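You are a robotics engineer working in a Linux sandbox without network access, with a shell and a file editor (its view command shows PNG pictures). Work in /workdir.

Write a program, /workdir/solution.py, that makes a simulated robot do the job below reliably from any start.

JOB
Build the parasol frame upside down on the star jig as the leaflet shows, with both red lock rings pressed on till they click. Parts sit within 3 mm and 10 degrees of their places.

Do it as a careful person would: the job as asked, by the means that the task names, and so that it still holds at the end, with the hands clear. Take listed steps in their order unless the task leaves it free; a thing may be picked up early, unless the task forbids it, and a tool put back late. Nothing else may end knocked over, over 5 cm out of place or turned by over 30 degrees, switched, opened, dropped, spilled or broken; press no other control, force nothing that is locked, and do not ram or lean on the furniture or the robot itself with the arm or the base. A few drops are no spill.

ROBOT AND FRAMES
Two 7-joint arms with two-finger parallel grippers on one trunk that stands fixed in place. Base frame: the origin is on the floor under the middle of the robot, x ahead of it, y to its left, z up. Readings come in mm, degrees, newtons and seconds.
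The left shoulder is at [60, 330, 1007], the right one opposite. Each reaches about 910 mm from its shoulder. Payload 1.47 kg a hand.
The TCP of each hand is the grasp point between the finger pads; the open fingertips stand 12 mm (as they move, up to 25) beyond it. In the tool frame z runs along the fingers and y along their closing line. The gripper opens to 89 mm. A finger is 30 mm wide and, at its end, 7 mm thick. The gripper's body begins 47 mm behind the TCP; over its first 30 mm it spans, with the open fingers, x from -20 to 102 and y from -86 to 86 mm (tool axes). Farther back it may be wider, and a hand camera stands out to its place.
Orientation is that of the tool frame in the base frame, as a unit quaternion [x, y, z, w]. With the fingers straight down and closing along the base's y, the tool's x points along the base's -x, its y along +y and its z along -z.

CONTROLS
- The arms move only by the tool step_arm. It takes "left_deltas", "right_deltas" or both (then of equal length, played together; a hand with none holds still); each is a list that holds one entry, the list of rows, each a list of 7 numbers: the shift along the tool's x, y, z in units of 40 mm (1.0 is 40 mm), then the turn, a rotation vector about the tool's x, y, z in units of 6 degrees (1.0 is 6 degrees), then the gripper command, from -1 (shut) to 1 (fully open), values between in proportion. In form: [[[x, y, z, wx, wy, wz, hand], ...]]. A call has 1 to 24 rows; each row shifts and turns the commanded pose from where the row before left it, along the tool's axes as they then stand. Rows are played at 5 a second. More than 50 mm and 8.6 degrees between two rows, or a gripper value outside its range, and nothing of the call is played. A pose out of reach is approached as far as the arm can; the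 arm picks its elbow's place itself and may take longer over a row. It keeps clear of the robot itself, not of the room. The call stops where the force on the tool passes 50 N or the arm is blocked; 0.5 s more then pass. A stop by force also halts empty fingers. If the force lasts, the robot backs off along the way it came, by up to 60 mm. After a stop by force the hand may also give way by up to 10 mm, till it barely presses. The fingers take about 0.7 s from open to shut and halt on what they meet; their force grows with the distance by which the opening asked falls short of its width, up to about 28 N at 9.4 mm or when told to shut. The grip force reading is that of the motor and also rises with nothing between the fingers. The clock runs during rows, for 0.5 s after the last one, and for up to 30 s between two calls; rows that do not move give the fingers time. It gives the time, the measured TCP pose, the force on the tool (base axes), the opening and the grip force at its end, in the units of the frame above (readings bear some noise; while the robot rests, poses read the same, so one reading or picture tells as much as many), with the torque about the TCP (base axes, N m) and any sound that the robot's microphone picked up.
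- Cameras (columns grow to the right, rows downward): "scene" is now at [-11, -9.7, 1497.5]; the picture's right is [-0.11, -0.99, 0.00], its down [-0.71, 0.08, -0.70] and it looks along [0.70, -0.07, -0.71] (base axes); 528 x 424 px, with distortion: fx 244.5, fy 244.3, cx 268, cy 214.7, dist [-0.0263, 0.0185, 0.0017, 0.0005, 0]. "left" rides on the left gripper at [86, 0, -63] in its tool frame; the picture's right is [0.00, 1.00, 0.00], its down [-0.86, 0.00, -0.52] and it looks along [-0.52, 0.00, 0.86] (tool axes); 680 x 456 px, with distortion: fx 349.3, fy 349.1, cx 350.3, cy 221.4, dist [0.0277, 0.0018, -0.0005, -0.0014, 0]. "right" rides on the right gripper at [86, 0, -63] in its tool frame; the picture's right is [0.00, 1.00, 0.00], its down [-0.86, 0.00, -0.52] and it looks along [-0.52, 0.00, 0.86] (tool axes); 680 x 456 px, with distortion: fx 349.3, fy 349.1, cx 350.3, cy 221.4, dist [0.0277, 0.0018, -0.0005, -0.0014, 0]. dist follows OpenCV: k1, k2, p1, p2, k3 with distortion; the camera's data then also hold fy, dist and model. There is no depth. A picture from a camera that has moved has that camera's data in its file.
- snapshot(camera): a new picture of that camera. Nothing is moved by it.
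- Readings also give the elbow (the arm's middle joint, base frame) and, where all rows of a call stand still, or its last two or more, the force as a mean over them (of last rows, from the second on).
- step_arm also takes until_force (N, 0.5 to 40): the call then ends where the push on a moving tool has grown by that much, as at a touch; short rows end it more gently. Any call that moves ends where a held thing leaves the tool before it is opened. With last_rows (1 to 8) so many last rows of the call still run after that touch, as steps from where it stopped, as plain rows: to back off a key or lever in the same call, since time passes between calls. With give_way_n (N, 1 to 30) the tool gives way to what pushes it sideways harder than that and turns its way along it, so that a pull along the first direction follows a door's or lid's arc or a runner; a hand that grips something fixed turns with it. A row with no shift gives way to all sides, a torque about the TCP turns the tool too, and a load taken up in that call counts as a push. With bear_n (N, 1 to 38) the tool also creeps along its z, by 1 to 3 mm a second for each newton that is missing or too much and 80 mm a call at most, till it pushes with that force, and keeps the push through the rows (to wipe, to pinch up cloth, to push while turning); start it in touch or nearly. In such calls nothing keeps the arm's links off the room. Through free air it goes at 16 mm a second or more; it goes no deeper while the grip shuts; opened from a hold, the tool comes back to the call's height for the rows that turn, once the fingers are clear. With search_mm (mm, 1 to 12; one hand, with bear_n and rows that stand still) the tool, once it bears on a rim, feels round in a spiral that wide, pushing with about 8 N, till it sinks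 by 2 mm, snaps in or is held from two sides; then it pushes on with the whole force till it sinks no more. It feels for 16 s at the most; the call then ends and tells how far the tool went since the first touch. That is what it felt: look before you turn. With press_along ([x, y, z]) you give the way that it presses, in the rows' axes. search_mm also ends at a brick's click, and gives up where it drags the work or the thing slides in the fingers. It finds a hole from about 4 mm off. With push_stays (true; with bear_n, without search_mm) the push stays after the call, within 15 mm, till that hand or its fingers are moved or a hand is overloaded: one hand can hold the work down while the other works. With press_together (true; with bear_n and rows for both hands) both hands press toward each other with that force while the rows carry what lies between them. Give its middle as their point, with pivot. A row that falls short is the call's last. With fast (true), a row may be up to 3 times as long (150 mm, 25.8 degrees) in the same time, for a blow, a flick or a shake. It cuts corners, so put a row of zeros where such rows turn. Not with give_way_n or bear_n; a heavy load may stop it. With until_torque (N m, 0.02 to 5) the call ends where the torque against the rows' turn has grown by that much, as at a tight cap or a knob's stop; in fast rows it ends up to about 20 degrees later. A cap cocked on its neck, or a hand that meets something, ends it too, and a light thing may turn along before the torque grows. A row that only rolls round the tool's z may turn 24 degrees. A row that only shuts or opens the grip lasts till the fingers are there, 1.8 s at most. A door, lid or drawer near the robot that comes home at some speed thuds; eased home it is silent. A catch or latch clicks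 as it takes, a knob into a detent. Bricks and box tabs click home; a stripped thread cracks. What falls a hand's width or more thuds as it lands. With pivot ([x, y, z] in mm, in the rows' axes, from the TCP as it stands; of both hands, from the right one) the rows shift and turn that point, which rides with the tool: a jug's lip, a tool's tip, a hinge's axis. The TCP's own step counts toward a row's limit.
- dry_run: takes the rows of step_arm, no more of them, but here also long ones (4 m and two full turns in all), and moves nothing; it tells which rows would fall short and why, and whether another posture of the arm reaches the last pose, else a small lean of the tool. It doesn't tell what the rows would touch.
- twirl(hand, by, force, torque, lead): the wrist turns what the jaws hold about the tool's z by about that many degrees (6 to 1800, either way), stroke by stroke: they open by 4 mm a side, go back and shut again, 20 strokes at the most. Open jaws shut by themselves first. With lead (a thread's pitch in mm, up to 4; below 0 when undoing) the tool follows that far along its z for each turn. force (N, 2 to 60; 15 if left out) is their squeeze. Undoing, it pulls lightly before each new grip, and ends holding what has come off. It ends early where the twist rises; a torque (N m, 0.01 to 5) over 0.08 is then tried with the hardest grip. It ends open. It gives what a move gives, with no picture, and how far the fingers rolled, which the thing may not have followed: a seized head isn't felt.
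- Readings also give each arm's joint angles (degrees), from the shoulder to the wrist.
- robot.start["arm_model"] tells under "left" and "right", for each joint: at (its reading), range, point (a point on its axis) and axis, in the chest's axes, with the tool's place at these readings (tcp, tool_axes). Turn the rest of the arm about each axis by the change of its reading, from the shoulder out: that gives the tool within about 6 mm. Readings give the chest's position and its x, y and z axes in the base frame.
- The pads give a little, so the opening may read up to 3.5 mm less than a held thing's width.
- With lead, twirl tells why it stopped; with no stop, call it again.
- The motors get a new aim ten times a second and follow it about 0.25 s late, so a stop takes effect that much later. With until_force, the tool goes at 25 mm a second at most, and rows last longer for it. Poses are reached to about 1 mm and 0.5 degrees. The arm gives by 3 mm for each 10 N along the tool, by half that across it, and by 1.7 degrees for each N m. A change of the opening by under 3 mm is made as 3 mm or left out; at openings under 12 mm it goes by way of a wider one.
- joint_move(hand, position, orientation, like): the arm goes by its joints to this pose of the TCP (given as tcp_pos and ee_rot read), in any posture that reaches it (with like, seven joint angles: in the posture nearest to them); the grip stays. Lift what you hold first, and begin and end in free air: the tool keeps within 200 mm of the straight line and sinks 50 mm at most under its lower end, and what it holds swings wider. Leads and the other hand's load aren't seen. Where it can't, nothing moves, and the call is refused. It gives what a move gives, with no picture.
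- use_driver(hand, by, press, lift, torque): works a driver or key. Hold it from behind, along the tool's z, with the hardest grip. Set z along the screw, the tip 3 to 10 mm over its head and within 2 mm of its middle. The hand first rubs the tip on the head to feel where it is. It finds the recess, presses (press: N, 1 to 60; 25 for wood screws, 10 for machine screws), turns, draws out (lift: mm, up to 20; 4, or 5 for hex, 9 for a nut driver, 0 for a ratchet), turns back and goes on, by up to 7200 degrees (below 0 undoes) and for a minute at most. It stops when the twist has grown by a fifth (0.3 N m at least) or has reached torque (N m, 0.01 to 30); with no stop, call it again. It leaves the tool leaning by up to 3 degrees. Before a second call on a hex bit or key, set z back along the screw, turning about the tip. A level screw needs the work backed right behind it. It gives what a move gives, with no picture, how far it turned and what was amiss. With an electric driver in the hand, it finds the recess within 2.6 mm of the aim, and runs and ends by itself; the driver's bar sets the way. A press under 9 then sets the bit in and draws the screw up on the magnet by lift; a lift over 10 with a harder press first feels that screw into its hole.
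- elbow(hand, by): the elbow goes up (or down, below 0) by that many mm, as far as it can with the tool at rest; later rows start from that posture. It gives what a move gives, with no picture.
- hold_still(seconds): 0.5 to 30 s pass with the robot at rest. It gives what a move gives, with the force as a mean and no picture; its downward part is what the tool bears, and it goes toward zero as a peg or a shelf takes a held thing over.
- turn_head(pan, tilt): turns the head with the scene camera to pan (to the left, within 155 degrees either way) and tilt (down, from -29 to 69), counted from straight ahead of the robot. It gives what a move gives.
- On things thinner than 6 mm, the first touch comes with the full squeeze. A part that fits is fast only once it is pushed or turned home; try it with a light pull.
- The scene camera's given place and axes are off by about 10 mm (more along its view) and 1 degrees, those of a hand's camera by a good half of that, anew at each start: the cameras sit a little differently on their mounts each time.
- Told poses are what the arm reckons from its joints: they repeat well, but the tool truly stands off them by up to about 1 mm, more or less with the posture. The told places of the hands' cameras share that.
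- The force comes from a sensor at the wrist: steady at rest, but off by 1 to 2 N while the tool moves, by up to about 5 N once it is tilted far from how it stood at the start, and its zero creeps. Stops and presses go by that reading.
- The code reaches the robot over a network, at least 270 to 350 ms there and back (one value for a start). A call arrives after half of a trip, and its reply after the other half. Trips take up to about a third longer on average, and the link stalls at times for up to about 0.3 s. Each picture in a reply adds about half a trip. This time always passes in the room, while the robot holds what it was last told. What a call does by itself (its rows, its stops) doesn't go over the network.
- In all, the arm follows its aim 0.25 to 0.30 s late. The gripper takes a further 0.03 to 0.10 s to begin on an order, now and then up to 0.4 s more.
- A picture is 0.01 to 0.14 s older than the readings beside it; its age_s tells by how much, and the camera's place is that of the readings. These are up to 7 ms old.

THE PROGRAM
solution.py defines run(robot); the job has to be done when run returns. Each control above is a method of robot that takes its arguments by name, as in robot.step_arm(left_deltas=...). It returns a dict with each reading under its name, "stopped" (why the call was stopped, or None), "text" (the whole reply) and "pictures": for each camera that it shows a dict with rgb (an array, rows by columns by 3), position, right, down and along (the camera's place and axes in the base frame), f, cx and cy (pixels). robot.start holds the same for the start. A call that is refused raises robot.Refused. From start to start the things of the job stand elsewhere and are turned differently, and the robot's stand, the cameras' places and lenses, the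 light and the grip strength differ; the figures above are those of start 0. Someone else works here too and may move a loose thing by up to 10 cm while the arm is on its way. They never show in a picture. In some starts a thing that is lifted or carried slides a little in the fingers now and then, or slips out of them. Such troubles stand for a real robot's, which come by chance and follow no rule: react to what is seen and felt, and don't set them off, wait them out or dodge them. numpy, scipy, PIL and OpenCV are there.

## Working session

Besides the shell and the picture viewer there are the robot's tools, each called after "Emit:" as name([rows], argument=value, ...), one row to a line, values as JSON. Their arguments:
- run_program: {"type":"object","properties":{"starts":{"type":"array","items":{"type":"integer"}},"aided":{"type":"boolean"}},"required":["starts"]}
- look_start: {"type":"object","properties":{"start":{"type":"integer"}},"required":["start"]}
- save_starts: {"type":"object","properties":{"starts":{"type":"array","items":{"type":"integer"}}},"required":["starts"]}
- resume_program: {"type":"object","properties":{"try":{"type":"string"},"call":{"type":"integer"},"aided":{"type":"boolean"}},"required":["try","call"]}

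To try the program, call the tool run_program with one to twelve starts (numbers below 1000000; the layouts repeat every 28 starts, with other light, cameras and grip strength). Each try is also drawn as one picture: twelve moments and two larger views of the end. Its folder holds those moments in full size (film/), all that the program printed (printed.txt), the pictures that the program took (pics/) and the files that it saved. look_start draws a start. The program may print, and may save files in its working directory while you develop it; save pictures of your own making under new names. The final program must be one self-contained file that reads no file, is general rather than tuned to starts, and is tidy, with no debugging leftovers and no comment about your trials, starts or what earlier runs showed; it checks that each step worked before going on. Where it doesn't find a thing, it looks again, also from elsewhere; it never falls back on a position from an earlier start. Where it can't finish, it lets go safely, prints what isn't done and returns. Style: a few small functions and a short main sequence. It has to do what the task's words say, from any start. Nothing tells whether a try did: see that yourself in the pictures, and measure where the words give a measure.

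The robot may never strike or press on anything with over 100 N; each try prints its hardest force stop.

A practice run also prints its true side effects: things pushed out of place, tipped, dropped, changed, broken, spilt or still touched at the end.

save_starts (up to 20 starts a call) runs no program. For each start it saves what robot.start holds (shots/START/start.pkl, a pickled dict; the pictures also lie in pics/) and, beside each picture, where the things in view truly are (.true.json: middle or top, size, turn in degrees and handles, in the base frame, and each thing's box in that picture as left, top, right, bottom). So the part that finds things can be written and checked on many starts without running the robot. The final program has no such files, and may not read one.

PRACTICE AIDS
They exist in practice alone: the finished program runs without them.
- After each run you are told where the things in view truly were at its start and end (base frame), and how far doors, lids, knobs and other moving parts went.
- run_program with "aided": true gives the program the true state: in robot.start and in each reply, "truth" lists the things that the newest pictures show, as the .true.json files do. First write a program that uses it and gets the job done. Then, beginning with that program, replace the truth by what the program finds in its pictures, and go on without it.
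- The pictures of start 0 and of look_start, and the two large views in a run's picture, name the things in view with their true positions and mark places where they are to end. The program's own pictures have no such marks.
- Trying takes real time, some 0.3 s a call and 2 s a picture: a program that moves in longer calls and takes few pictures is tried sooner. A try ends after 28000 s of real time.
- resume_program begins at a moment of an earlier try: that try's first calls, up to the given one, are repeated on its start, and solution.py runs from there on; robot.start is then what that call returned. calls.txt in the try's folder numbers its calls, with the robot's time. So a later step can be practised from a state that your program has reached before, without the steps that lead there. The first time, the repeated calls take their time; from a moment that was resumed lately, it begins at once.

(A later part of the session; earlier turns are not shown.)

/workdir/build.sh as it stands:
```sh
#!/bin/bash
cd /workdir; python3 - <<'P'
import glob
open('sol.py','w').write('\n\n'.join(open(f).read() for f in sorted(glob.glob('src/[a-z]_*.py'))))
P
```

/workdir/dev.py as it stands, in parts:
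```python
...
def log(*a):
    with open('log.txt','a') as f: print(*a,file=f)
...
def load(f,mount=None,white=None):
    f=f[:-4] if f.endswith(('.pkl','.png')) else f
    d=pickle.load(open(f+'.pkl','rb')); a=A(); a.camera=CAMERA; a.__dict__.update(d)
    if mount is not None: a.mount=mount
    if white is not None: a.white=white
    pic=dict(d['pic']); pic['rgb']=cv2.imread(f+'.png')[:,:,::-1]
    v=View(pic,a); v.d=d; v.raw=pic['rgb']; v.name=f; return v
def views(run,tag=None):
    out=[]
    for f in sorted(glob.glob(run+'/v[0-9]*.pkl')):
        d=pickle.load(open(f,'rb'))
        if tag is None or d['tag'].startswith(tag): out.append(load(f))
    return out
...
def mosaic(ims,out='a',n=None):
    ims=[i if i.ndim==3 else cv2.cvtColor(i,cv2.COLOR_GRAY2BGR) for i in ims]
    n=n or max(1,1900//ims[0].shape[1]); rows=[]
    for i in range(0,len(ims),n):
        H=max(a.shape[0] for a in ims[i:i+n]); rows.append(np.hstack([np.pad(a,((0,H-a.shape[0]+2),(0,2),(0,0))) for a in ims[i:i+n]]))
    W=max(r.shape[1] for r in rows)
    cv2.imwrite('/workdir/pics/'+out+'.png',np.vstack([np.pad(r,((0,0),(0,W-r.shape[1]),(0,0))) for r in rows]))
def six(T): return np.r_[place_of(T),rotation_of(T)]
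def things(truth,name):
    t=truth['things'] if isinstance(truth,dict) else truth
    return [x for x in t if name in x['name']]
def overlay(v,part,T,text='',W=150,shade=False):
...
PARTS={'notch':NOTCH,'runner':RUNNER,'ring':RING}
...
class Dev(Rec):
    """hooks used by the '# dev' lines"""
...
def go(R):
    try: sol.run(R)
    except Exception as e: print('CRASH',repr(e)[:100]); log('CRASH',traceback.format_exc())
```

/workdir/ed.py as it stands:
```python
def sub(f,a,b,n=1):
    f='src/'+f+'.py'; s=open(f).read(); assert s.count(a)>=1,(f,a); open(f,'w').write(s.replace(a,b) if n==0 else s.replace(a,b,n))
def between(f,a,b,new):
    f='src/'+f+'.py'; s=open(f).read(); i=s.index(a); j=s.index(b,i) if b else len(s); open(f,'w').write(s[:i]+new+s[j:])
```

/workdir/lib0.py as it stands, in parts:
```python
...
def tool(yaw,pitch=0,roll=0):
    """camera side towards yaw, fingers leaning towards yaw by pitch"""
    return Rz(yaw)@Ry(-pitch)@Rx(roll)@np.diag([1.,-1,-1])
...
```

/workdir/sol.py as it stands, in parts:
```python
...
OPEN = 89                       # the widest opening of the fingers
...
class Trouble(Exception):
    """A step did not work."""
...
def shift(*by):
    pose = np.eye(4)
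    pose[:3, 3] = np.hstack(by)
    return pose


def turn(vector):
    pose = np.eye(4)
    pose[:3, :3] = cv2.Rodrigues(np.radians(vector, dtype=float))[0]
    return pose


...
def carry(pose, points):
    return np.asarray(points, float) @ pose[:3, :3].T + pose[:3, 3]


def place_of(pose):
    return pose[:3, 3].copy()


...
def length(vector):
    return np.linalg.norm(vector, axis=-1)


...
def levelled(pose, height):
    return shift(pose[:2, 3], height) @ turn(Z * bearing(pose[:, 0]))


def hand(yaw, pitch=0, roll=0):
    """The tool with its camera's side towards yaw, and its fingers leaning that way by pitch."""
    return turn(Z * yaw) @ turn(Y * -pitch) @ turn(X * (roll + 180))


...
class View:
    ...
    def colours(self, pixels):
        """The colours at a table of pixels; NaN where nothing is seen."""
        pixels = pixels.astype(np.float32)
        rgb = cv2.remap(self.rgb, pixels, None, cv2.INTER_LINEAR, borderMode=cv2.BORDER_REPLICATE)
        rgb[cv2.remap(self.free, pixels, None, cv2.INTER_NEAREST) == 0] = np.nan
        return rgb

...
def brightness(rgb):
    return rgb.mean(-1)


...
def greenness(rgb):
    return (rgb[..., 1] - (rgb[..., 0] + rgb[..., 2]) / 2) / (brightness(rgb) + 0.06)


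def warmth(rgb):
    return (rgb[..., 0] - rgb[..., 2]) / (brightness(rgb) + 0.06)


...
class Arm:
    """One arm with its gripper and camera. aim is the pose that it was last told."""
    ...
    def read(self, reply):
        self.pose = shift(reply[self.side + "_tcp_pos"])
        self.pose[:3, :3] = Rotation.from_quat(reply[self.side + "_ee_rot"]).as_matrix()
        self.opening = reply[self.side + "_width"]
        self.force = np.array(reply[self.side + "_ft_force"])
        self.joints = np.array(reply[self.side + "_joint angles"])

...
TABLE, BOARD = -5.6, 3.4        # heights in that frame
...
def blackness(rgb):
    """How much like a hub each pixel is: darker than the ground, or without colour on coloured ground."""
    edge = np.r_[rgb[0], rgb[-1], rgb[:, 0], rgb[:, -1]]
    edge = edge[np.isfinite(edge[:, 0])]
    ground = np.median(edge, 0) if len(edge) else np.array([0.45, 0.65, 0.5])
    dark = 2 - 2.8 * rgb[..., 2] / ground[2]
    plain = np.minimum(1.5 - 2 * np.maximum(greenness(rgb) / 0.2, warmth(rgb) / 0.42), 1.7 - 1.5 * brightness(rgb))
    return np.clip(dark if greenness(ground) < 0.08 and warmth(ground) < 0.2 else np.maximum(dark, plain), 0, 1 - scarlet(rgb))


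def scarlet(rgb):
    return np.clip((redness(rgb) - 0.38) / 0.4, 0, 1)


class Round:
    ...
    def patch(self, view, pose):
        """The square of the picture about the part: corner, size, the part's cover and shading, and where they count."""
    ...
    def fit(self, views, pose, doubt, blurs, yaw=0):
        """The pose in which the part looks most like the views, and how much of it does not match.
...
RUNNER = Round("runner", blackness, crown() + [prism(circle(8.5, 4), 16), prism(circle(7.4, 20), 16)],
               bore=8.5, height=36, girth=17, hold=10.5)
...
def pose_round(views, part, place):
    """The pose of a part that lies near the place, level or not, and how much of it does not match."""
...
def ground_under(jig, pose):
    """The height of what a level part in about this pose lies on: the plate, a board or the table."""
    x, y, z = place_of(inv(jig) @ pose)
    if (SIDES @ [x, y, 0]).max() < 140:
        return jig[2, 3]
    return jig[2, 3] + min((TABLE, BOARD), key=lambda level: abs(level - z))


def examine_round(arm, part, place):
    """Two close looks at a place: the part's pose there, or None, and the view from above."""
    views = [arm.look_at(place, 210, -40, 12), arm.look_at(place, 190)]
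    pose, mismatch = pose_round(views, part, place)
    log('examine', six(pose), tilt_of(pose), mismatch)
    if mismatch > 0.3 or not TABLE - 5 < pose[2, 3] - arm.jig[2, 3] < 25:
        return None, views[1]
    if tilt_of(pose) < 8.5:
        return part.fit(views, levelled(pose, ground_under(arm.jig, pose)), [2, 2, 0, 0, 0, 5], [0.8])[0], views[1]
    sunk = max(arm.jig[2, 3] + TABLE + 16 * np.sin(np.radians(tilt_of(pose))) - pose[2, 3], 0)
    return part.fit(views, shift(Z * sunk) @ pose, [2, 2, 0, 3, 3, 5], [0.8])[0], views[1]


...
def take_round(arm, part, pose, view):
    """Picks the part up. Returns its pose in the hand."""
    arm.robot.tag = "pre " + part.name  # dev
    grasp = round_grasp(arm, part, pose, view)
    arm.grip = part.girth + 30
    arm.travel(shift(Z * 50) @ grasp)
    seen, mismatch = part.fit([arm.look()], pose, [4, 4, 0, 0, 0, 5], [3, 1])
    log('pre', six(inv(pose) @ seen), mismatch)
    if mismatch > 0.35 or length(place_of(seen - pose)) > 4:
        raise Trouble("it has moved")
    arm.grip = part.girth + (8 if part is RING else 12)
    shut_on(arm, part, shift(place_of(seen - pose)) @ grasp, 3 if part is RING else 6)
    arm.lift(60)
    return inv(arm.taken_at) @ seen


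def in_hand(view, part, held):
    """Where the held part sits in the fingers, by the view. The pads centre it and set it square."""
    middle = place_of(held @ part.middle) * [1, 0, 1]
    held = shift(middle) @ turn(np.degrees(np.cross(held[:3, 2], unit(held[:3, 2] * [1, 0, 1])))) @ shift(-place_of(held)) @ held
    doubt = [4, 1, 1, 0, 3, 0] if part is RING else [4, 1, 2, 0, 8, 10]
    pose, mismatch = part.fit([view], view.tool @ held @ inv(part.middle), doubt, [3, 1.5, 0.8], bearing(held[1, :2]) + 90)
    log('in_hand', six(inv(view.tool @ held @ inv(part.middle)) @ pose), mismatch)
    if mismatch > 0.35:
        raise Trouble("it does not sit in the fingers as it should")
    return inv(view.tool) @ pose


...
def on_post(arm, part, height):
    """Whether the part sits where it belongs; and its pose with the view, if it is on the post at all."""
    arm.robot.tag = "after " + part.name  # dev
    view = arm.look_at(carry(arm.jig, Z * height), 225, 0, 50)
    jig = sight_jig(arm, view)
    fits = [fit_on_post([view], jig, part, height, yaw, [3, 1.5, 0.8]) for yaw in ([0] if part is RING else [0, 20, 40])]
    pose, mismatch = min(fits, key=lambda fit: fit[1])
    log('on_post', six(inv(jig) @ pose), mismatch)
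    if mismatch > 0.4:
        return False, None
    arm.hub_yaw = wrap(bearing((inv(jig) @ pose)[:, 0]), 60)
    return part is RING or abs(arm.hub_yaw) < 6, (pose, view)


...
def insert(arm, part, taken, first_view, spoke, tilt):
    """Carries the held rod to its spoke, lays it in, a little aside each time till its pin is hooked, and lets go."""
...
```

```bash
cd /workdir && grep -v "^#" runs/046_start77/log.txt | cut -c1-150; cat > t_pre.py <<'E'
from dev import *
ims=[]
for v in views('runs/046_start77'):
    if not v.d['tag'].startswith(('pre','find runner')): continue
    t=things(v.d['truth'],'runner')[0]; T=shift(t['centre'][:2],740)@turn(Z*(t['yaw']))
    T,m=RUNNER.fit([v],T,[4,4,0,0,0,25],[3,1]); c,s,shown,valid=RUNNER.patch(v,T)
    rgb=v.colours(c+np.stack(np.meshgrid(range(s),range(s)),-1)); e=np.r_[rgb[0],rgb[-1],rgb[:,0],rgb[:,-1]]
    print(v.name[-4:],six(T),m,np.nanmedian(e,0),rgb[s//2+8,s//2],v.d['white'])
    ims+=[overlay(v,RUNNER,T,v.name[-4:],220),overlay(v,RUNNER,T,'',220,2)]
mosaic(ims,n=8)
E
python3 t_pre.py
```

```text
fingers [-2.  0.  0.]
cal [-2.05  0.48 -0.01  0.15  0.11 -0.07] 712 121 [564.38 -14.38 746.17] [-0.1  -0.   -0.31]
examine [ 638.56 -418.56  739.69    1.4     0.19   51.55] 1.3682474014422192 0.24589525
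pre [-0.85  1.26  0.    0.    0.    0.76] 0.36671537
TROUBLE runner it has moved
examine [ 638.67 -418.91  740.71    1.2     0.31   51.96] 1.1952711761868458 0.23002599
pre [-0.66  1.56  0.    0.    0.    0.49] 0.36890352
TROUBLE runner it has moved
v006 [ 638.49 -419.16  740.      0.      0.     51.04] 0.064479195 [0.64 0.81 0.67] [0.19 0.21 0.21] [138.72 139.64 126.44]
v007 [ 638.87 -418.96  740.      0.      0.     51.63] 0.22418694 [0.53 0.67 0.55] [0.01 0.01 0.  ] [138.72 139.64 126.44]
v008 [ 638.61 -418.83  740.      0.      0.     52.01] 0.26478815 [0.69 0.85 0.71] [0.43 0.42 0.43] [138.72 139.64 126.44]
v009 [ 637.42 -418.88  740.      0.      0.     53.4 ] 0.3551109 [0.6  0.71 0.58] [0.1  0.13 0.07] [138.72 139.64 126.44]
v011 [ 638.44 -419.12  740.      0.      0.     51.67] 0.06427362 [0.62 0.78 0.66] [0.15 0.17 0.17] [138.72 139.64 126.44]
v012 [ 638.79 -418.84  740.      0.      0.     51.81] 0.22993654 [0.56 0.68 0.57] [0.01 0.   0.  ] [138.72 139.64 126.44]
v013 [ 638.85 -419.27  740.      0.      0.     52.1 ] 0.22357059 [0.64 0.79 0.66] [0.66 0.65 0.68] [138.72 139.64 126.44]
v014 [ 637.36 -418.77  740.      0.      0.     53.16] 0.3418572 [0.6  0.7  0.56] [0.07 0.11 0.06] [138.72 139.64 126.44]
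```

View /workdir/pics/a.png

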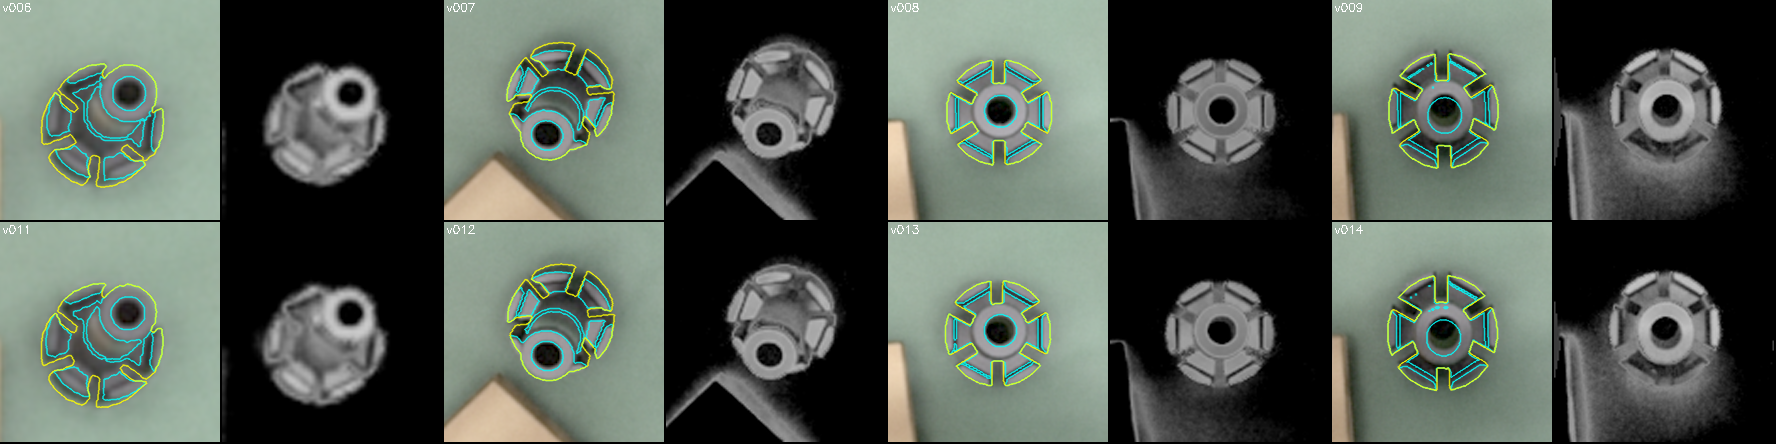

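```bash
cd /workdir && python3 - <<'E'
import glob,re,collections,numpy as np
np.set_printoptions(precision=2,suppress=True,linewidth=170)
c=collections.defaultdict(list)
for run in sorted(sum((glob.glob('runs/'+r+'*') for r in('025','026','028','031','034','040','044','046')),[])):
    tag=''
    for l in open(run+'/log.txt'):
        if ' look v' in l: tag=' '.join(l.split()[4:])
        w=l.split()
        if w and w[0] in('examine','pre','in_hand','on_post') and any(k in tag for k in('notch','runner','ring')): c[w[0],tag.split()[-1]].append((float(w[-1]),run[5:]))
for k in sorted(c):
    a=sorted(c[k]); print(k,len(a),np.median([x for x,_ in a]).round(2),[(round(x,2),r) for x,r in a[-6:]])
E
```

```text
('examine', 'notch') 45 0.09 [(0.11, '044_start75'), (0.11, '026_start13'), (0.12, '026_start1'), (0.12, '028_start8'), (0.12, '040_start30'), (0.12, '026_start8')]
('examine', 'ring') 65 0.02 [(0.03, '040_start44'), (0.03, '040_start44'), (0.04, '025_start0'), (0.04, '044_start53'), (0.04, '044_start71'), (0.05, '031_start4')]
('examine', 'runner') 35 0.13 [(0.21, '040_start35'), (0.21, '026_start11'), (0.22, '026_start14'), (0.22, '034_start23'), (0.23, '046_start77'), (0.25, '046_start77')]
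('in_hand', 'notch') 90 0.07 [(0.12, '026_start8'), (0.12, '028_start3'), (0.13, '026_start3'), (0.15, '040_start53'), (0.2, '028_start4'), (0.21, '031_start4')]
('in_hand', 'ring') 114 0.1 [(0.13, '025_start10'), (0.13, '044_start53'), (0.14, '040_start51'), (0.14, '034_start9'), (0.14, '026_start5'), (0.15, '034_start23')]
('in_hand', 'runner') 63 0.15 [(0.23, '044_start75'), (0.24, '028_start1'), (0.26, '040_start30'), (0.3, '031_start4'), (0.31, '028_start4'), (0.32, '026_start5')]
('on_post', 'notch') 45 0.12 [(3.6, '040_start53'), (3.72, '040_start53'), (3.79, '040_start53'), (4.05, '040_start53'), (4.22, '040_start53'), (4.35, '040_start53')]
('on_post', 'ring') 63 0.23 [(122.48, '025_start0'), (128.12, '026_start13'), (128.57, '026_start13'), (129.25, '026_start13'), (131.18, '026_start13'), (131.51, '044_start76')]
('on_post', 'runner') 33 0.19 [(0.21, '034_start27'), (0.21, '040_start30'), (0.84, '028_start1'), (0.95, '040_start30'), (0.95, '040_start30'), (1.04, '025_start10')]
('pre', 'notch') 45 0.13 [(0.21, '028_start8'), (0.21, '026_start8'), (0.21, '040_start51'), (0.22, '034_start23'), (0.23, '025_start10'), (0.26, '044_start75')]
('pre', 'ring') 65 0.04 [(0.07, '025_start10'), (0.07, '040_start51'), (0.07, '040_start35'), (0.07, '034_start9'), (0.07, '034_start23'), (0.08, '040_start35')]
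('pre', 'runner') 35 0.16 [(0.26, '026_start14'), (0.3, '040_start45'), (0.32, '044_start76'), (0.37, '046_start77'), (0.37, '046_start77'), (3.97, '025_start10')]
```

```bash
cd /workdir && cat > t_blk.py <<'E'
from dev import *
sol.log=lambda *x:0
def variant(a,b):
    def blackness(rgb):
        edge = np.r_[rgb[0], rgb[-1], rgb[:, 0], rgb[:, -1]]
        edge = edge[np.isfinite(edge[:, 0])]
        ground = np.median(edge, 0) if len(edge) else np.array([0.45, 0.65, 0.5])
        share = rgb[..., 2] / ground[2]
        plain = np.minimum(1.5 - 2 * np.maximum(greenness(rgb) / 0.2, warmth(rgb) / 0.42), 1.7 - 1.5 * brightness(rgb))
        return np.clip(2-2.8*share if greenness(ground) < 0.08 and warmth(ground) < 0.2 else np.maximum(a-b*share, plain), 0, 1 - scarlet(rgb))
    return blackness
V={'now':variant(2,2.8),'2/3.6':variant(2,3.6),'2/4.5':variant(2,4.5),'1.8/5':variant(1.8,5)}
res={}
for run in sorted(sum((glob.glob('runs/'+r+'*') for r in sys.argv[1:]),[])):
  fs=sorted(glob.glob(run+'/v[0-9]*.pkl')); D=[pickle.load(open(f,'rb')) for f in fs]
  for i,d in enumerate(D):
    w=d['tag'].split()
    if len(w)!=2 or w[0]!='pre' or w[1] not in('notch','runner') or not d['truth']: continue
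    part=PARTS[w[1]]; t=things(d['truth'],w[1])
    if not t: continue
    t=t[0]; vs=[load(fs[j]) for j in(i-2,i-1,i)]
    P=pose_round(vs[:2],part,np.array(t['centre'],float))[0]
    if t.get('tilt',0)<5: P=levelled(P,ground_under(d['jig'],P))
    for k,f in V.items():
        part.shade=f
        A_,m1=part.fit(vs[:2],P,[3,3,0,0,0,5],[1.5,.8]); B,m2=part.fit(vs[2:],A_,[4,4,0,0,0,5],[3,1])
        c=np.array(t['centre'][:2]); J=np.array(things(d['truth'],'jig')[0]['centre'][:2]) if things(d['truth'],'jig') else None
        res.setdefault((w[1],k),[]).append((m1,m2,length(place_of(A_-B)),length(place_of(B@part.middle)[:2]-c) if t.get('tilt',0)<5 else np.nan))
    part.shade=blackness
for k,r in res.items():
    r=np.array(r); print(k,len(r),'med',np.nanmedian(r,0),'p90',np.nanpercentile(r,90,0),'max',np.nanmax(r,0))
E
time python3 t_blk.py 046 044 040 034 031 026
```

```text
('notch', 'now') 37 med [0.09 0.13 0.78 0.73] p90 [0.11 0.2  1.44 1.56] max [0.12 0.25 1.83 2.54]
('notch', '2/3.6') 37 med [0.09 0.1  0.68 0.61] p90 [0.1  0.15 1.42 1.65] max [0.11 0.18 1.76 2.54]
('notch', '2/4.5') 37 med [0.09 0.09 0.63 0.66] p90 [0.1  0.12 1.46 1.68] max [0.13 0.15 1.75 2.53]
('notch', '1.8/5') 37 med [0.09 0.08 0.63 0.68] p90 [0.12 0.1  1.49 1.7 ] max [0.15 0.12 1.74 2.55]
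('runner', 'now') 25 med [0.15 0.15 0.76 1.11] p90 [0.23 0.31 1.59 2.13] max [0.26 0.37 1.71 2.2 ]
('runner', '2/3.6') 25 med [0.14 0.11 0.56 1.02] p90 [0.2  0.21 1.26 1.85] max [0.24 0.23 1.77 1.96]
('runner', '2/4.5') 25 med [0.14 0.1  0.5  0.99] p90 [0.21 0.16 1.26 1.83] max [0.25 0.18 2.16 1.99]
('runner', '1.8/5') 25 med [0.12 0.1  0.49 0.94] p90 [0.22 0.14 1.23 1.82] max [0.26 0.15 2.36 1.99]
real	4m20.572s
user	4m16.637s
sys	0m0.364s
```

```bash
cd /workdir && cat > t_blk2.py <<'E'
exec(open('t_blk.py').read().split('res={}')[0])
V={'now':variant(2,2.8),'2/4.2':variant(2,4.2)}
out=[]; sol.log=lambda *x: out.append(x)
res={}
for run in sorted(sum((glob.glob('runs/'+r+'*') for r in sys.argv[1:]),[])):
  fs=sorted(glob.glob(run+'/v[0-9]*.pkl')); D=[pickle.load(open(f,'rb')) for f in fs]
  for i,d in enumerate(D):
    w=d['tag'].split()
    if len(w)!=2 or w[0]!='inhand' or w[1] not in('notch','runner') or not d['truth'] or d['opening']<10: continue
    part=PARTS[w[1]]; t=things(d['truth'],w[1])
    if not t: continue
    t=t[0]; v=load(fs[i])
    if 'start53' in run and '040' in run: continue
    h0=inv(shift(Z*part.hold)@hand(0,45)@shift(-CORNER))
    r=[]
    for k,f in V.items():
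        part.shade=f; best=None
        for y in(0,20,40):
            try: h=in_hand(v,part,h0@turn(Z*y))
            except Trouble: continue
            if best is None or out[-1][2]<best[1]: best=h,out[-1][2]
        r.append(best)
    part.shade=blackness
    if None in r: print(v.name,r); continue
    e=[carry(v.tool@h,Z*part.height/2)[:2]-t['centre'][:2] for h,_ in r]
    res.setdefault((w[1],D[i-1]['tag'][:3]),[]).append((r[0][1],r[1][1],length(place_of(r[0][0]-r[1][0])),length(e[0]),length(e[1])))
for k,r in res.items():
    r=np.array(r); print(k,len(r),'med',np.nanmedian(r,0),'p90',np.nanpercentile(r,90,0),'max',np.nanmax(r,0))
E
time python3 t_blk2.py 044 040 034 031
```

```text
('notch', 'pre') 17 med [0.08 0.07 0.33 0.8  0.63] p90 [0.12 0.08 0.67 1.3  1.26] max [0.19 0.1  0.83 2.11 2.07]
('notch', 'inh') 17 med [0.06 0.06 0.   0.74 0.74] p90 [0.08 0.08 0.   1.13 1.13] max [0.1  0.1  0.   1.68 1.68]
('runner', 'pre') 18 med [0.12 0.08 0.46 0.99 0.89] p90 [0.24 0.14 2.77 1.66 1.66] max [0.3  0.16 6.67 1.68 1.68]
('runner', 'inh') 18 med [0.15 0.15 0.   0.52 0.52] p90 [0.19 0.19 0.   1.34 1.34] max [0.21 0.21 0.   1.88 1.88]
real	2m0.552s
user	1m59.765s
sys	0m0.161s
```

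```bash
cd /workdir && python3 - <<'E'
from ed import *
between('b_round','    dark = 2 - 2.8 *','def scarlet','''    light = rgb[..., 2] / ground[2]
    if greenness(ground) < 0.08 and warmth(ground) < 0.2:
        return np.clip(2 - 2.8 * light, 0, 1 - scarlet(rgb))
    plain = np.minimum(1.5 - 2 * np.maximum(greenness(rgb) / 0.2, warmth(rgb) / 0.42), 1.7 - 1.5 * brightness(rgb))
    return np.clip(np.maximum(2 - 4.2 * light, plain), 0, 1 - scarlet(rgb))


''')
sub('c_take','if mismatch > 0.3 or not TABLE','if mismatch > 0.38 or not TABLE')
sub('c_take','if mismatch > 0.35 or length(place_of(seen','if mismatch > 0.6 or length(place_of(seen')
sub('c_take','''    if mismatch > 0.35:
        raise Trouble("it does not sit''','''    if mismatch > 0.5:
        raise Trouble("it does not sit''')
sub('c_take','''    if mismatch > 0.4:
        return False, None''','''    if mismatch > 0.5:
        return False, None''')
s=open('dev.py').read()
s+='''
def droppy(R,times,seed=0,names=('notch','runner')):
    """lets hubs slip on purpose during the carry"""
    rng=np.random.default_rng(seed); rows0=Arm.rows; R.drops=times
    def rows(self,poses):
        r=rows0(self,poses)
        if R.drops and self.grip==0 and R.tag.split()[0]=='inhand' and R.tag.split()[1] in names and len(r)>6 and self.opening>10 and poses[-1][2,3]>900:
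            k=rng.integers(1,len(r)-3); R.drops-=1; log('DROP',k,len(r),place_of(poses[k]))
            for i in(k,k+1): r[i][6]=2*(self.opening+5)/OPEN-1
        return r
    Arm.rows=rows
    lg=sol.let_go
    def let_go(arm):
        lg(arm); t=R._r.snapshot(camera='scene').get('truth'); R.n+=1
        log('LIES',[(x['name'],x['centre'],x.get('tilt')) for n in names for x in things(t,n)])
    sol.let_go=let_go
'''
open('dev.py','w').write(s)
E
./build.sh; cat > solution.py <<'E'
import sys; sys.path.insert(0,'/workdir')
from dev import *
def run(robot):
    R=Dev(robot); R.last_step=1; droppy(R,6,int(robot.start['left_tcp_pos'][0])); go(R)
E
```

```text
(no output)
```

Emit:
run_program(starts=[1,6,22], aided=true)

```text
start 1: the program ran to its end; ended at 475 s after 234 calls; force stops 1, the hardest at 56 N; side effects: none; picture: runs/047_start1/film.png
truly, at the start (base frame, mm): star jig middle [565.0, -65.0, 797.0], turned -90.0 degrees; wide notch middle [436.0, 311.0, 759.0], turned 59.0 degrees; wide runner middle [426.0, -471.0, 758.0], turned 50.0 degrees; curved rib middle [563.0, 311.0, 785.0], turned 7.0 degrees; silver stretcher middle [562.0, -269.0, 761.0], turned 2.0 degrees; curved rib middle [566.0, 286.0, 785.0], turned 7.0 degrees; silver stretcher middle [562.0, -295.0, 761.0], turned 2.0 degrees; curved rib middle [569.0, 260.0, 785.0], turned 7.0 degrees; silver stretcher middle [563.0, -321.0, 761.0], turned 2.0 degrees; curved rib middle [573.0, 234.0, 785.0], turned 7.0 degrees; silver stretcher middle [564.0, -347.0, 761.0], turned 2.0 degrees; curved rib middle [576.0, 208.0, 785.0], turned 7.0 degrees; silver stretcher middle [565.0, -373.0, 761.0], turned 2.0 degrees; curved rib middle [579.0, 182.0,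 785.0], turned 7.0 degrees; silver stretcher middle [566.0, -399.0, 761.0], turned 2.0 degrees; red lock ring middle [443.0, 248.0, 753.0], turned 73.0 degrees
truly, at the end (base frame, mm): star jig middle [565.0, -65.0, 797.0], turned -90.0 degrees; wide notch middle [549.0, -38.0, 756.0], turned -8.0 degrees; wide runner middle [426.0, -471.0, 758.0], turned 50.0 degrees; curved rib middle [563.0, 311.0, 785.0], turned 7.0 degrees; silver stretcher middle [562.0, -269.0, 761.0], turned 2.0 degrees; curved rib middle [566.0, 286.0, 785.0], turned 7.0 degrees; silver stretcher middle [562.0, -295.0, 761.0], turned 2.0 degrees; curved rib middle [569.0, 260.0, 785.0], turned 7.0 degrees; silver stretcher middle [563.0, -321.0, 761.0], turned 2.0 degrees; curved rib middle [573.0, 234.0, 785.0], turned 7.0 degrees; silver stretcher middle [564.0, -347.0, 761.0], turned 2.0 degrees; curved rib middle [576.0, 208.0, 785.0], turned 7.0 degrees; silver stretcher middle [565.0, -373.0, 761.0], turned 2.0 degrees; curved rib middle [579.0, 182.0, 785.0], turned 7.0 degrees; silver stretcher middle [566.0, -399.0, 761.0], turned 2.0 degrees; red lock ring middle [443.0, 248.0, 753.0], turned 73.0 degrees
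notch: the fingers are empty
notch: the fingers are empty
notch: the fingers are empty
notch: the fingers are empty
notch: the fingers are empty
notch: it lies out of reach
notch: the left arm did not get to [ 407. -419.  855.]
notch: the left arm did not get to [ 409. -420.  855.]
Stopped at notch: no attempt worked. Not done: notch

start 6: the program ran to its end; ended at 444 s after 219 calls; force stops 0; side effects: none; picture: runs/047_start6/film.png
truly, at the start (base frame, mm): star jig middle [515.0, -15.0, 797.0], turned -90.0 degrees; wide notch middle [351.0, 327.0, 752.0], turned 131.0 degrees; wide runner middle [610.0, -281.0, 762.0], turned 48.0 degrees; curved rib middle [526.0, 357.0, 785.0], turned -5.0 degrees; silver stretcher middle [496.0, -232.0, 761.0], turned -6.0 degrees; curved rib middle [524.0, 331.0, 785.0], turned -5.0 degrees; silver stretcher middle [493.0, -258.0, 761.0], turned -6.0 degrees; curved rib middle [521.0, 305.0, 785.0], turned -5.0 degrees; silver stretcher middle [491.0, -283.0, 761.0], turned -6.0 degrees; curved rib middle [519.0, 279.0, 785.0], turned -5.0 degrees; silver stretcher middle [488.0, -309.0, 761.0], turned -6.0 degrees; curved rib middle [516.0, 253.0, 785.0], turned -5.0 degrees; silver stretcher middle [485.0, -335.0, 761.0], turned -6.0 degrees; curved rib middle [514.0, 227.0, 785.0], turned -5.0 degrees; silver stretcher middle [483.0, -361.0, 761.0], turned -6.0 degrees; red lock ring middle [392.0, 264.0, 753.0], turned -95.0 degrees
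truly, at the end (base frame, mm): star jig middle [515.0, -15.0, 797.0], turned -90.0 degrees; wide notch middle [505.0, 7.0, 758.0], turned 14.0 degrees; wide runner middle [610.0, -281.0, 762.0], turned 48.0 degrees; curved rib middle [526.0, 357.0, 785.0], turned -5.0 degrees; silver stretcher middle [496.0, -232.0, 761.0], turned -6.0 degrees; curved rib middle [524.0, 331.0, 785.0], turned -5.0 degrees; silver stretcher middle [493.0, -258.0, 761.0], turned -6.0 degrees; curved rib middle [521.0, 305.0, 785.0], turned -5.0 degrees; silver stretcher middle [491.0, -283.0, 761.0], turned -6.0 degrees; curved rib middle [519.0, 279.0, 785.0], turned -5.0 degrees; silver stretcher middle [488.0, -309.0, 761.0], turned -6.0 degrees; curved rib middle [516.0, 253.0, 785.0], turned -5.0 degrees; silver stretcher middle [485.0, -335.0, 761.0], turned -6.0 degrees; curved rib middle [514.0, 227.0, 785.0], turned -5.0 degrees; silver stretcher middle [483.0, -361.0, 761.0], turned -6.0 degrees; red lock ring middle [392.0, 264.0, 753.0], turned -95.0 degrees
notch: the fingers are empty
notch: the fingers are empty
notch: the fingers are empty
notch: the fingers are empty
notch: the fingers are empty
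notch: none was found
notch: none was found
notch: none was found
Stopped at notch: no attempt worked. Not done: notch

start 22: the program ran to its end; ended at 375 s after 183 calls; force stops 0; side effects: none; picture: runs/047_start22/film.png
truly, at the start (base frame, mm): star jig middle [615.0, -15.0, 797.0], turned -90.0 degrees; wide notch middle [451.0, 230.0, 750.0], turned 123.0 degrees; wide runner middle [442.0, -353.0, 758.0], turned -115.0 degrees; curved rib middle [625.0, 340.0, 785.0], turned 0.0 degrees; silver stretcher middle [626.0, -235.0, 761.0], turned 5.0 degrees; curved rib middle [625.0, 314.0, 785.0], turned 0.0 degrees; silver stretcher middle [628.0, -261.0, 761.0], turned 5.0 degrees; curved rib middle [625.0, 288.0, 785.0], turned 0.0 degrees; silver stretcher middle [630.0, -287.0, 761.0], turned 5.0 degrees; curved rib middle [625.0, 262.0, 785.0], turned 0.0 degrees; silver stretcher middle [632.0, -313.0, 761.0], turned 5.0 degrees; curved rib middle [625.0, 236.0, 785.0], turned 0.0 degrees; silver stretcher middle [635.0, -339.0, 761.0], turned 5.0 degrees; curved rib middle [625.0, 210.0, 785.0], turned 0.0 degrees; silver stretcher middle [637.0, -365.0, 761.0], turned 5.0 degrees; red lock ring middle [620.0, 232.0, 753.0], turned -92.0 degrees
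truly, at the end (base frame, mm): star jig middle [615.0, -15.0, 797.0], turned -90.0 degrees; wide notch middle [615.0, -15.0, 770.0], turned -90.0 degrees; wide runner middle [442.0, -353.0, 758.0], turned -115.0 degrees; curved rib middle [625.0, 340.0, 785.0], turned 0.0 degrees; silver stretcher middle [626.0, -235.0, 761.0], turned 5.0 degrees; curved rib middle [625.0, 314.0, 785.0], turned 0.0 degrees; silver stretcher middle [628.0, -261.0, 761.0], turned 5.0 degrees; curved rib middle [625.0, 288.0, 785.0], turned 0.0 degrees; silver stretcher middle [630.0, -287.0, 761.0], turned 5.0 degrees; curved rib middle [625.0, 262.0, 785.0], turned 0.0 degrees; silver stretcher middle [632.0, -313.0, 761.0], turned 5.0 degrees; curved rib middle [625.0, 236.0, 785.0], turned 0.0 degrees; silver stretcher middle [635.0, -339.0, 761.0], turned 5.0 degrees; curved rib middle [625.0, 210.0, 785.0], turned 0.0 degrees; silver stretcher middle [637.0, -365.0, 761.0], turned 5.0 degrees; red lock ring middle [620.0, 232.0, 753.0], turned -92.0 degrees
notch: the fingers are empty
notch: the fingers are empty
notch: the fingers are empty
notch: the fingers did not shut on it squarely
notch: the fingers are empty
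```

```bash
cd /workdir; for s in 1 6 22; do echo == $s; grep -E "DROP|LIES|TROUBLE|^examine|RES|passed|50 N" runs/047_start$s/log.txt | cut -c1-170; done; grep -B6 -A3 "step_arm.*stopped.*\(50\|56\)" runs/047_start1/log.txt | cut -c1-250 | tail -14
```

```text
== 1
examine [436.04 311.13 748.9    2.88   0.74  -0.98] 2.9759213628329038 0.08660266
DROP 13 23 [506.38  91.39 925.  ]
TROUBLE notch the fingers are empty
LIES [('wide notch', [521.0, 108.0, 750.0], 0), ('wide runner', [426.0, -471.0, 758.0], 0)]
examine [521.43 108.03 741.8    3.31  -1.23  13.78] 3.526572592532965 0.0852943
DROP 6 11 [541.61  11.13 925.  ]
TROUBLE notch the fingers are empty
LIES [('wide notch', [537.0, 20.0, 756.0], 0), ('wide runner', [426.0, -471.0, 758.0], 0)]
examine [536.95  21.54 743.13   4.21  -2.11  23.72] 4.679543601023841 0.10720435
DROP 5 10 [543.71 -14.45 925.  ]
TROUBLE notch the fingers are empty
LIES [('wide notch', [535.0, -1.0, 756.0], 0), ('wide runner', [426.0, -471.0, 758.0], 0)]
examine [534.91   0.52 743.76   4.08  -2.64  22.82] 4.832467807852359 0.10183759
DROP 3 9 [531.8    6.36 925.  ]
TROUBLE notch the fingers are empty
LIES [('wide notch', [536.0, 0.0, 756.0], 0), ('wide runner', [426.0, -471.0, 758.0], 0)]
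examine [536.3    1.33 744.27   3.99  -2.32  23.54] 4.581209064516873 0.10565428
DROP 10 17 [548.52 -42.2  925.  ]
TROUBLE notch the fingers are empty
LIES [('wide notch', [549.0, -38.0, 756.0], 0), ('wide runner', [426.0, -471.0, 758.0], 0)]
examine [ 425.44 -470.29  739.49    5.27   19.69   48.96] 19.75748624225204 0.10491314
TROUBLE notch it lies out of reach
LIES [('wide notch', [549.0, -38.0, 756.0], 0), ('wide runner', [426.0, -471.0, 758.0], 0)]
TROUBLE notch the left arm did not get to [ 407. -419.  855.]
LIES [('wide notch', [549.0, -38.0, 756.0], 0), ('wide runner', [426.0, -471.0, 758.0], 0)]
#217 step_arm left n=12  t=443.9 [434.4, -393.2, 958.9] F [1.2, 5.8, -2.0] w 88.9 gf 0.1 j [59, 49, 4, 64, 5, 29, -40] stopped in row 11 (left hand): the force on the too
TROUBLE notch the left arm did not get to [ 409. -420.  855.]
LIES [('wide notch', [549.0, -38.0, 756.0], 0), ('wide runner', [426.0, -471.0, 758.0], 0)]
== 6
examine [352.9  327.57 741.92  -1.67 -14.07  12.1 ] 14.14362417726195 0.08677215
DROP 11 21 [436.46 154.71 925.  ]
TROUBLE notch the fingers are empty
LIES [('wide notch', [433.0, 167.0, 750.0], 0), ('wide runner', [610.0, -281.0, 762.0], 33)]
examine [431.97 168.04 740.45   2.88  -1.36  41.09] 3.1206198495882087 0.072772086
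DROP 5 16 [443.98 144.47 925.  ]
TROUBLE notch the fingers are empty
LIES [('wide notch', [435.0, 157.0, 750.0], 0), ('wide runner', [610.0, -281.0, 762.0], 33)]
examine [434.41 157.81 739.55   2.82  -1.52  43.13] 3.1296903485499894 0.066723794
DROP 6 17 [455.36 122.08 925.  ]
TROUBLE notch the fingers are empty
LIES [('wide notch', [433.0, 114.0, 752.0], 134), ('wide runner', [610.0, -281.0, 762.0], 33)]
examine [429.03 113.38 742.67 -25.98  34.48   3.14] 43.16432117229089 0.2075623
DROP 3 15 [446.61 125.59 925.  ]
TROUBLE notch the fingers are empty
LIES [('wide notch', [431.0, 165.0, 750.0], 0), ('wide runner', [610.0, -281.0, 762.0], 33)]
examine [430.34 165.8  739.94   3.26   0.55 -10.53] 3.2964797041963534 0.066477194
DROP 8 13 [484.45  35.62 925.  ]
TROUBLE notch the fingers are empty
LIES [('wide notch', [505.0, 7.0, 758.0], 166), ('wide runner', [610.0, -281.0, 762.0], 33)]
examine [390.9  -74.29 729.08  18.82 -10.72  20.47] 21.53736838674089 1.8697104
TROUBLE notch none was found
LIES [('wide notch', [505.0, 7.0, 758.0], 166), ('wide runner', [610.0, -281.0, 762.0], 33)]
TROUBLE notch none was found
LIES [('wide notch', [505.0, 7.0, 758.0], 166), ('wide runner', [610.0, -281.0, 762.0], 33)]
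TROUBLE notch none was found
LIES [('wide notch', [505.0, 7.0, 758.0], 166), ('wide runner', [610.0, -281.0, 762.0], 33)]
== 22
examine [450.52 230.92 740.85   3.66   0.01   2.39] 3.6578819839175964 0.08292883
DROP 18 24 [583.18  26.68 925.  ]
TROUBLE notch the fingers are empty
LIES [('wide notch', [590.0, 33.0, 756.0], 0), ('wide runner', [442.0, -353.0, 758.0], 0)]
examine [588.26  32.94 742.01 -11.52  22.27  45.66] 24.40361295127984 0.11344125
DROP 13 18 [608.72  -3.94 925.  ]
TROUBLE notch the fingers are empty
LIES [('wide notch', [574.0, 29.0, 756.0], 0), ('wide runner', [442.0, -353.0, 758.0], 0)]
examine [573.69  31.33 743.37   4.17  -2.34  30.47] 4.723450597741923 0.10764158
DROP 5 9 [596.71   9.56 925.  ]
TROUBLE notch the fingers are empty
LIES [('wide notch', [570.0, -7.0, 756.0], 0), ('wide runner', [442.0, -353.0, 758.0], 0)]
examine [569.67  -4.85 742.31   4.56  -0.93   2.86] 4.651035650521111 0.11519862
TROUBLE notch the fingers did not shut on it squarely
LIES [('wide notch', [569.0, -8.0, 756.0], 0), ('wide runner', [442.0, -353.0, 758.0], 0)]
examine [568.4   -5.51 741.98   4.62  -1.08   5.28] 4.73964811133505 0.12213027
DROP 18 24 [600.68 -12.17 925.  ]
TROUBLE notch the fingers are empty
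LIES [('wide notch', [543.0, -21.0, 756.0], 0), ('wide runner', [442.0, -353.0, 758.0], 0)]
examine [542.71 -19.24 742.97   4.27  -0.54  -6.71] 4.298841085666328 0.113117
DROP 6 12 [569.31 -15.19 925.  ]
RES notch [([615.0, -15.0, 770.0], -90.0, 0, [760.0, 780.0])] hubs [0]
```

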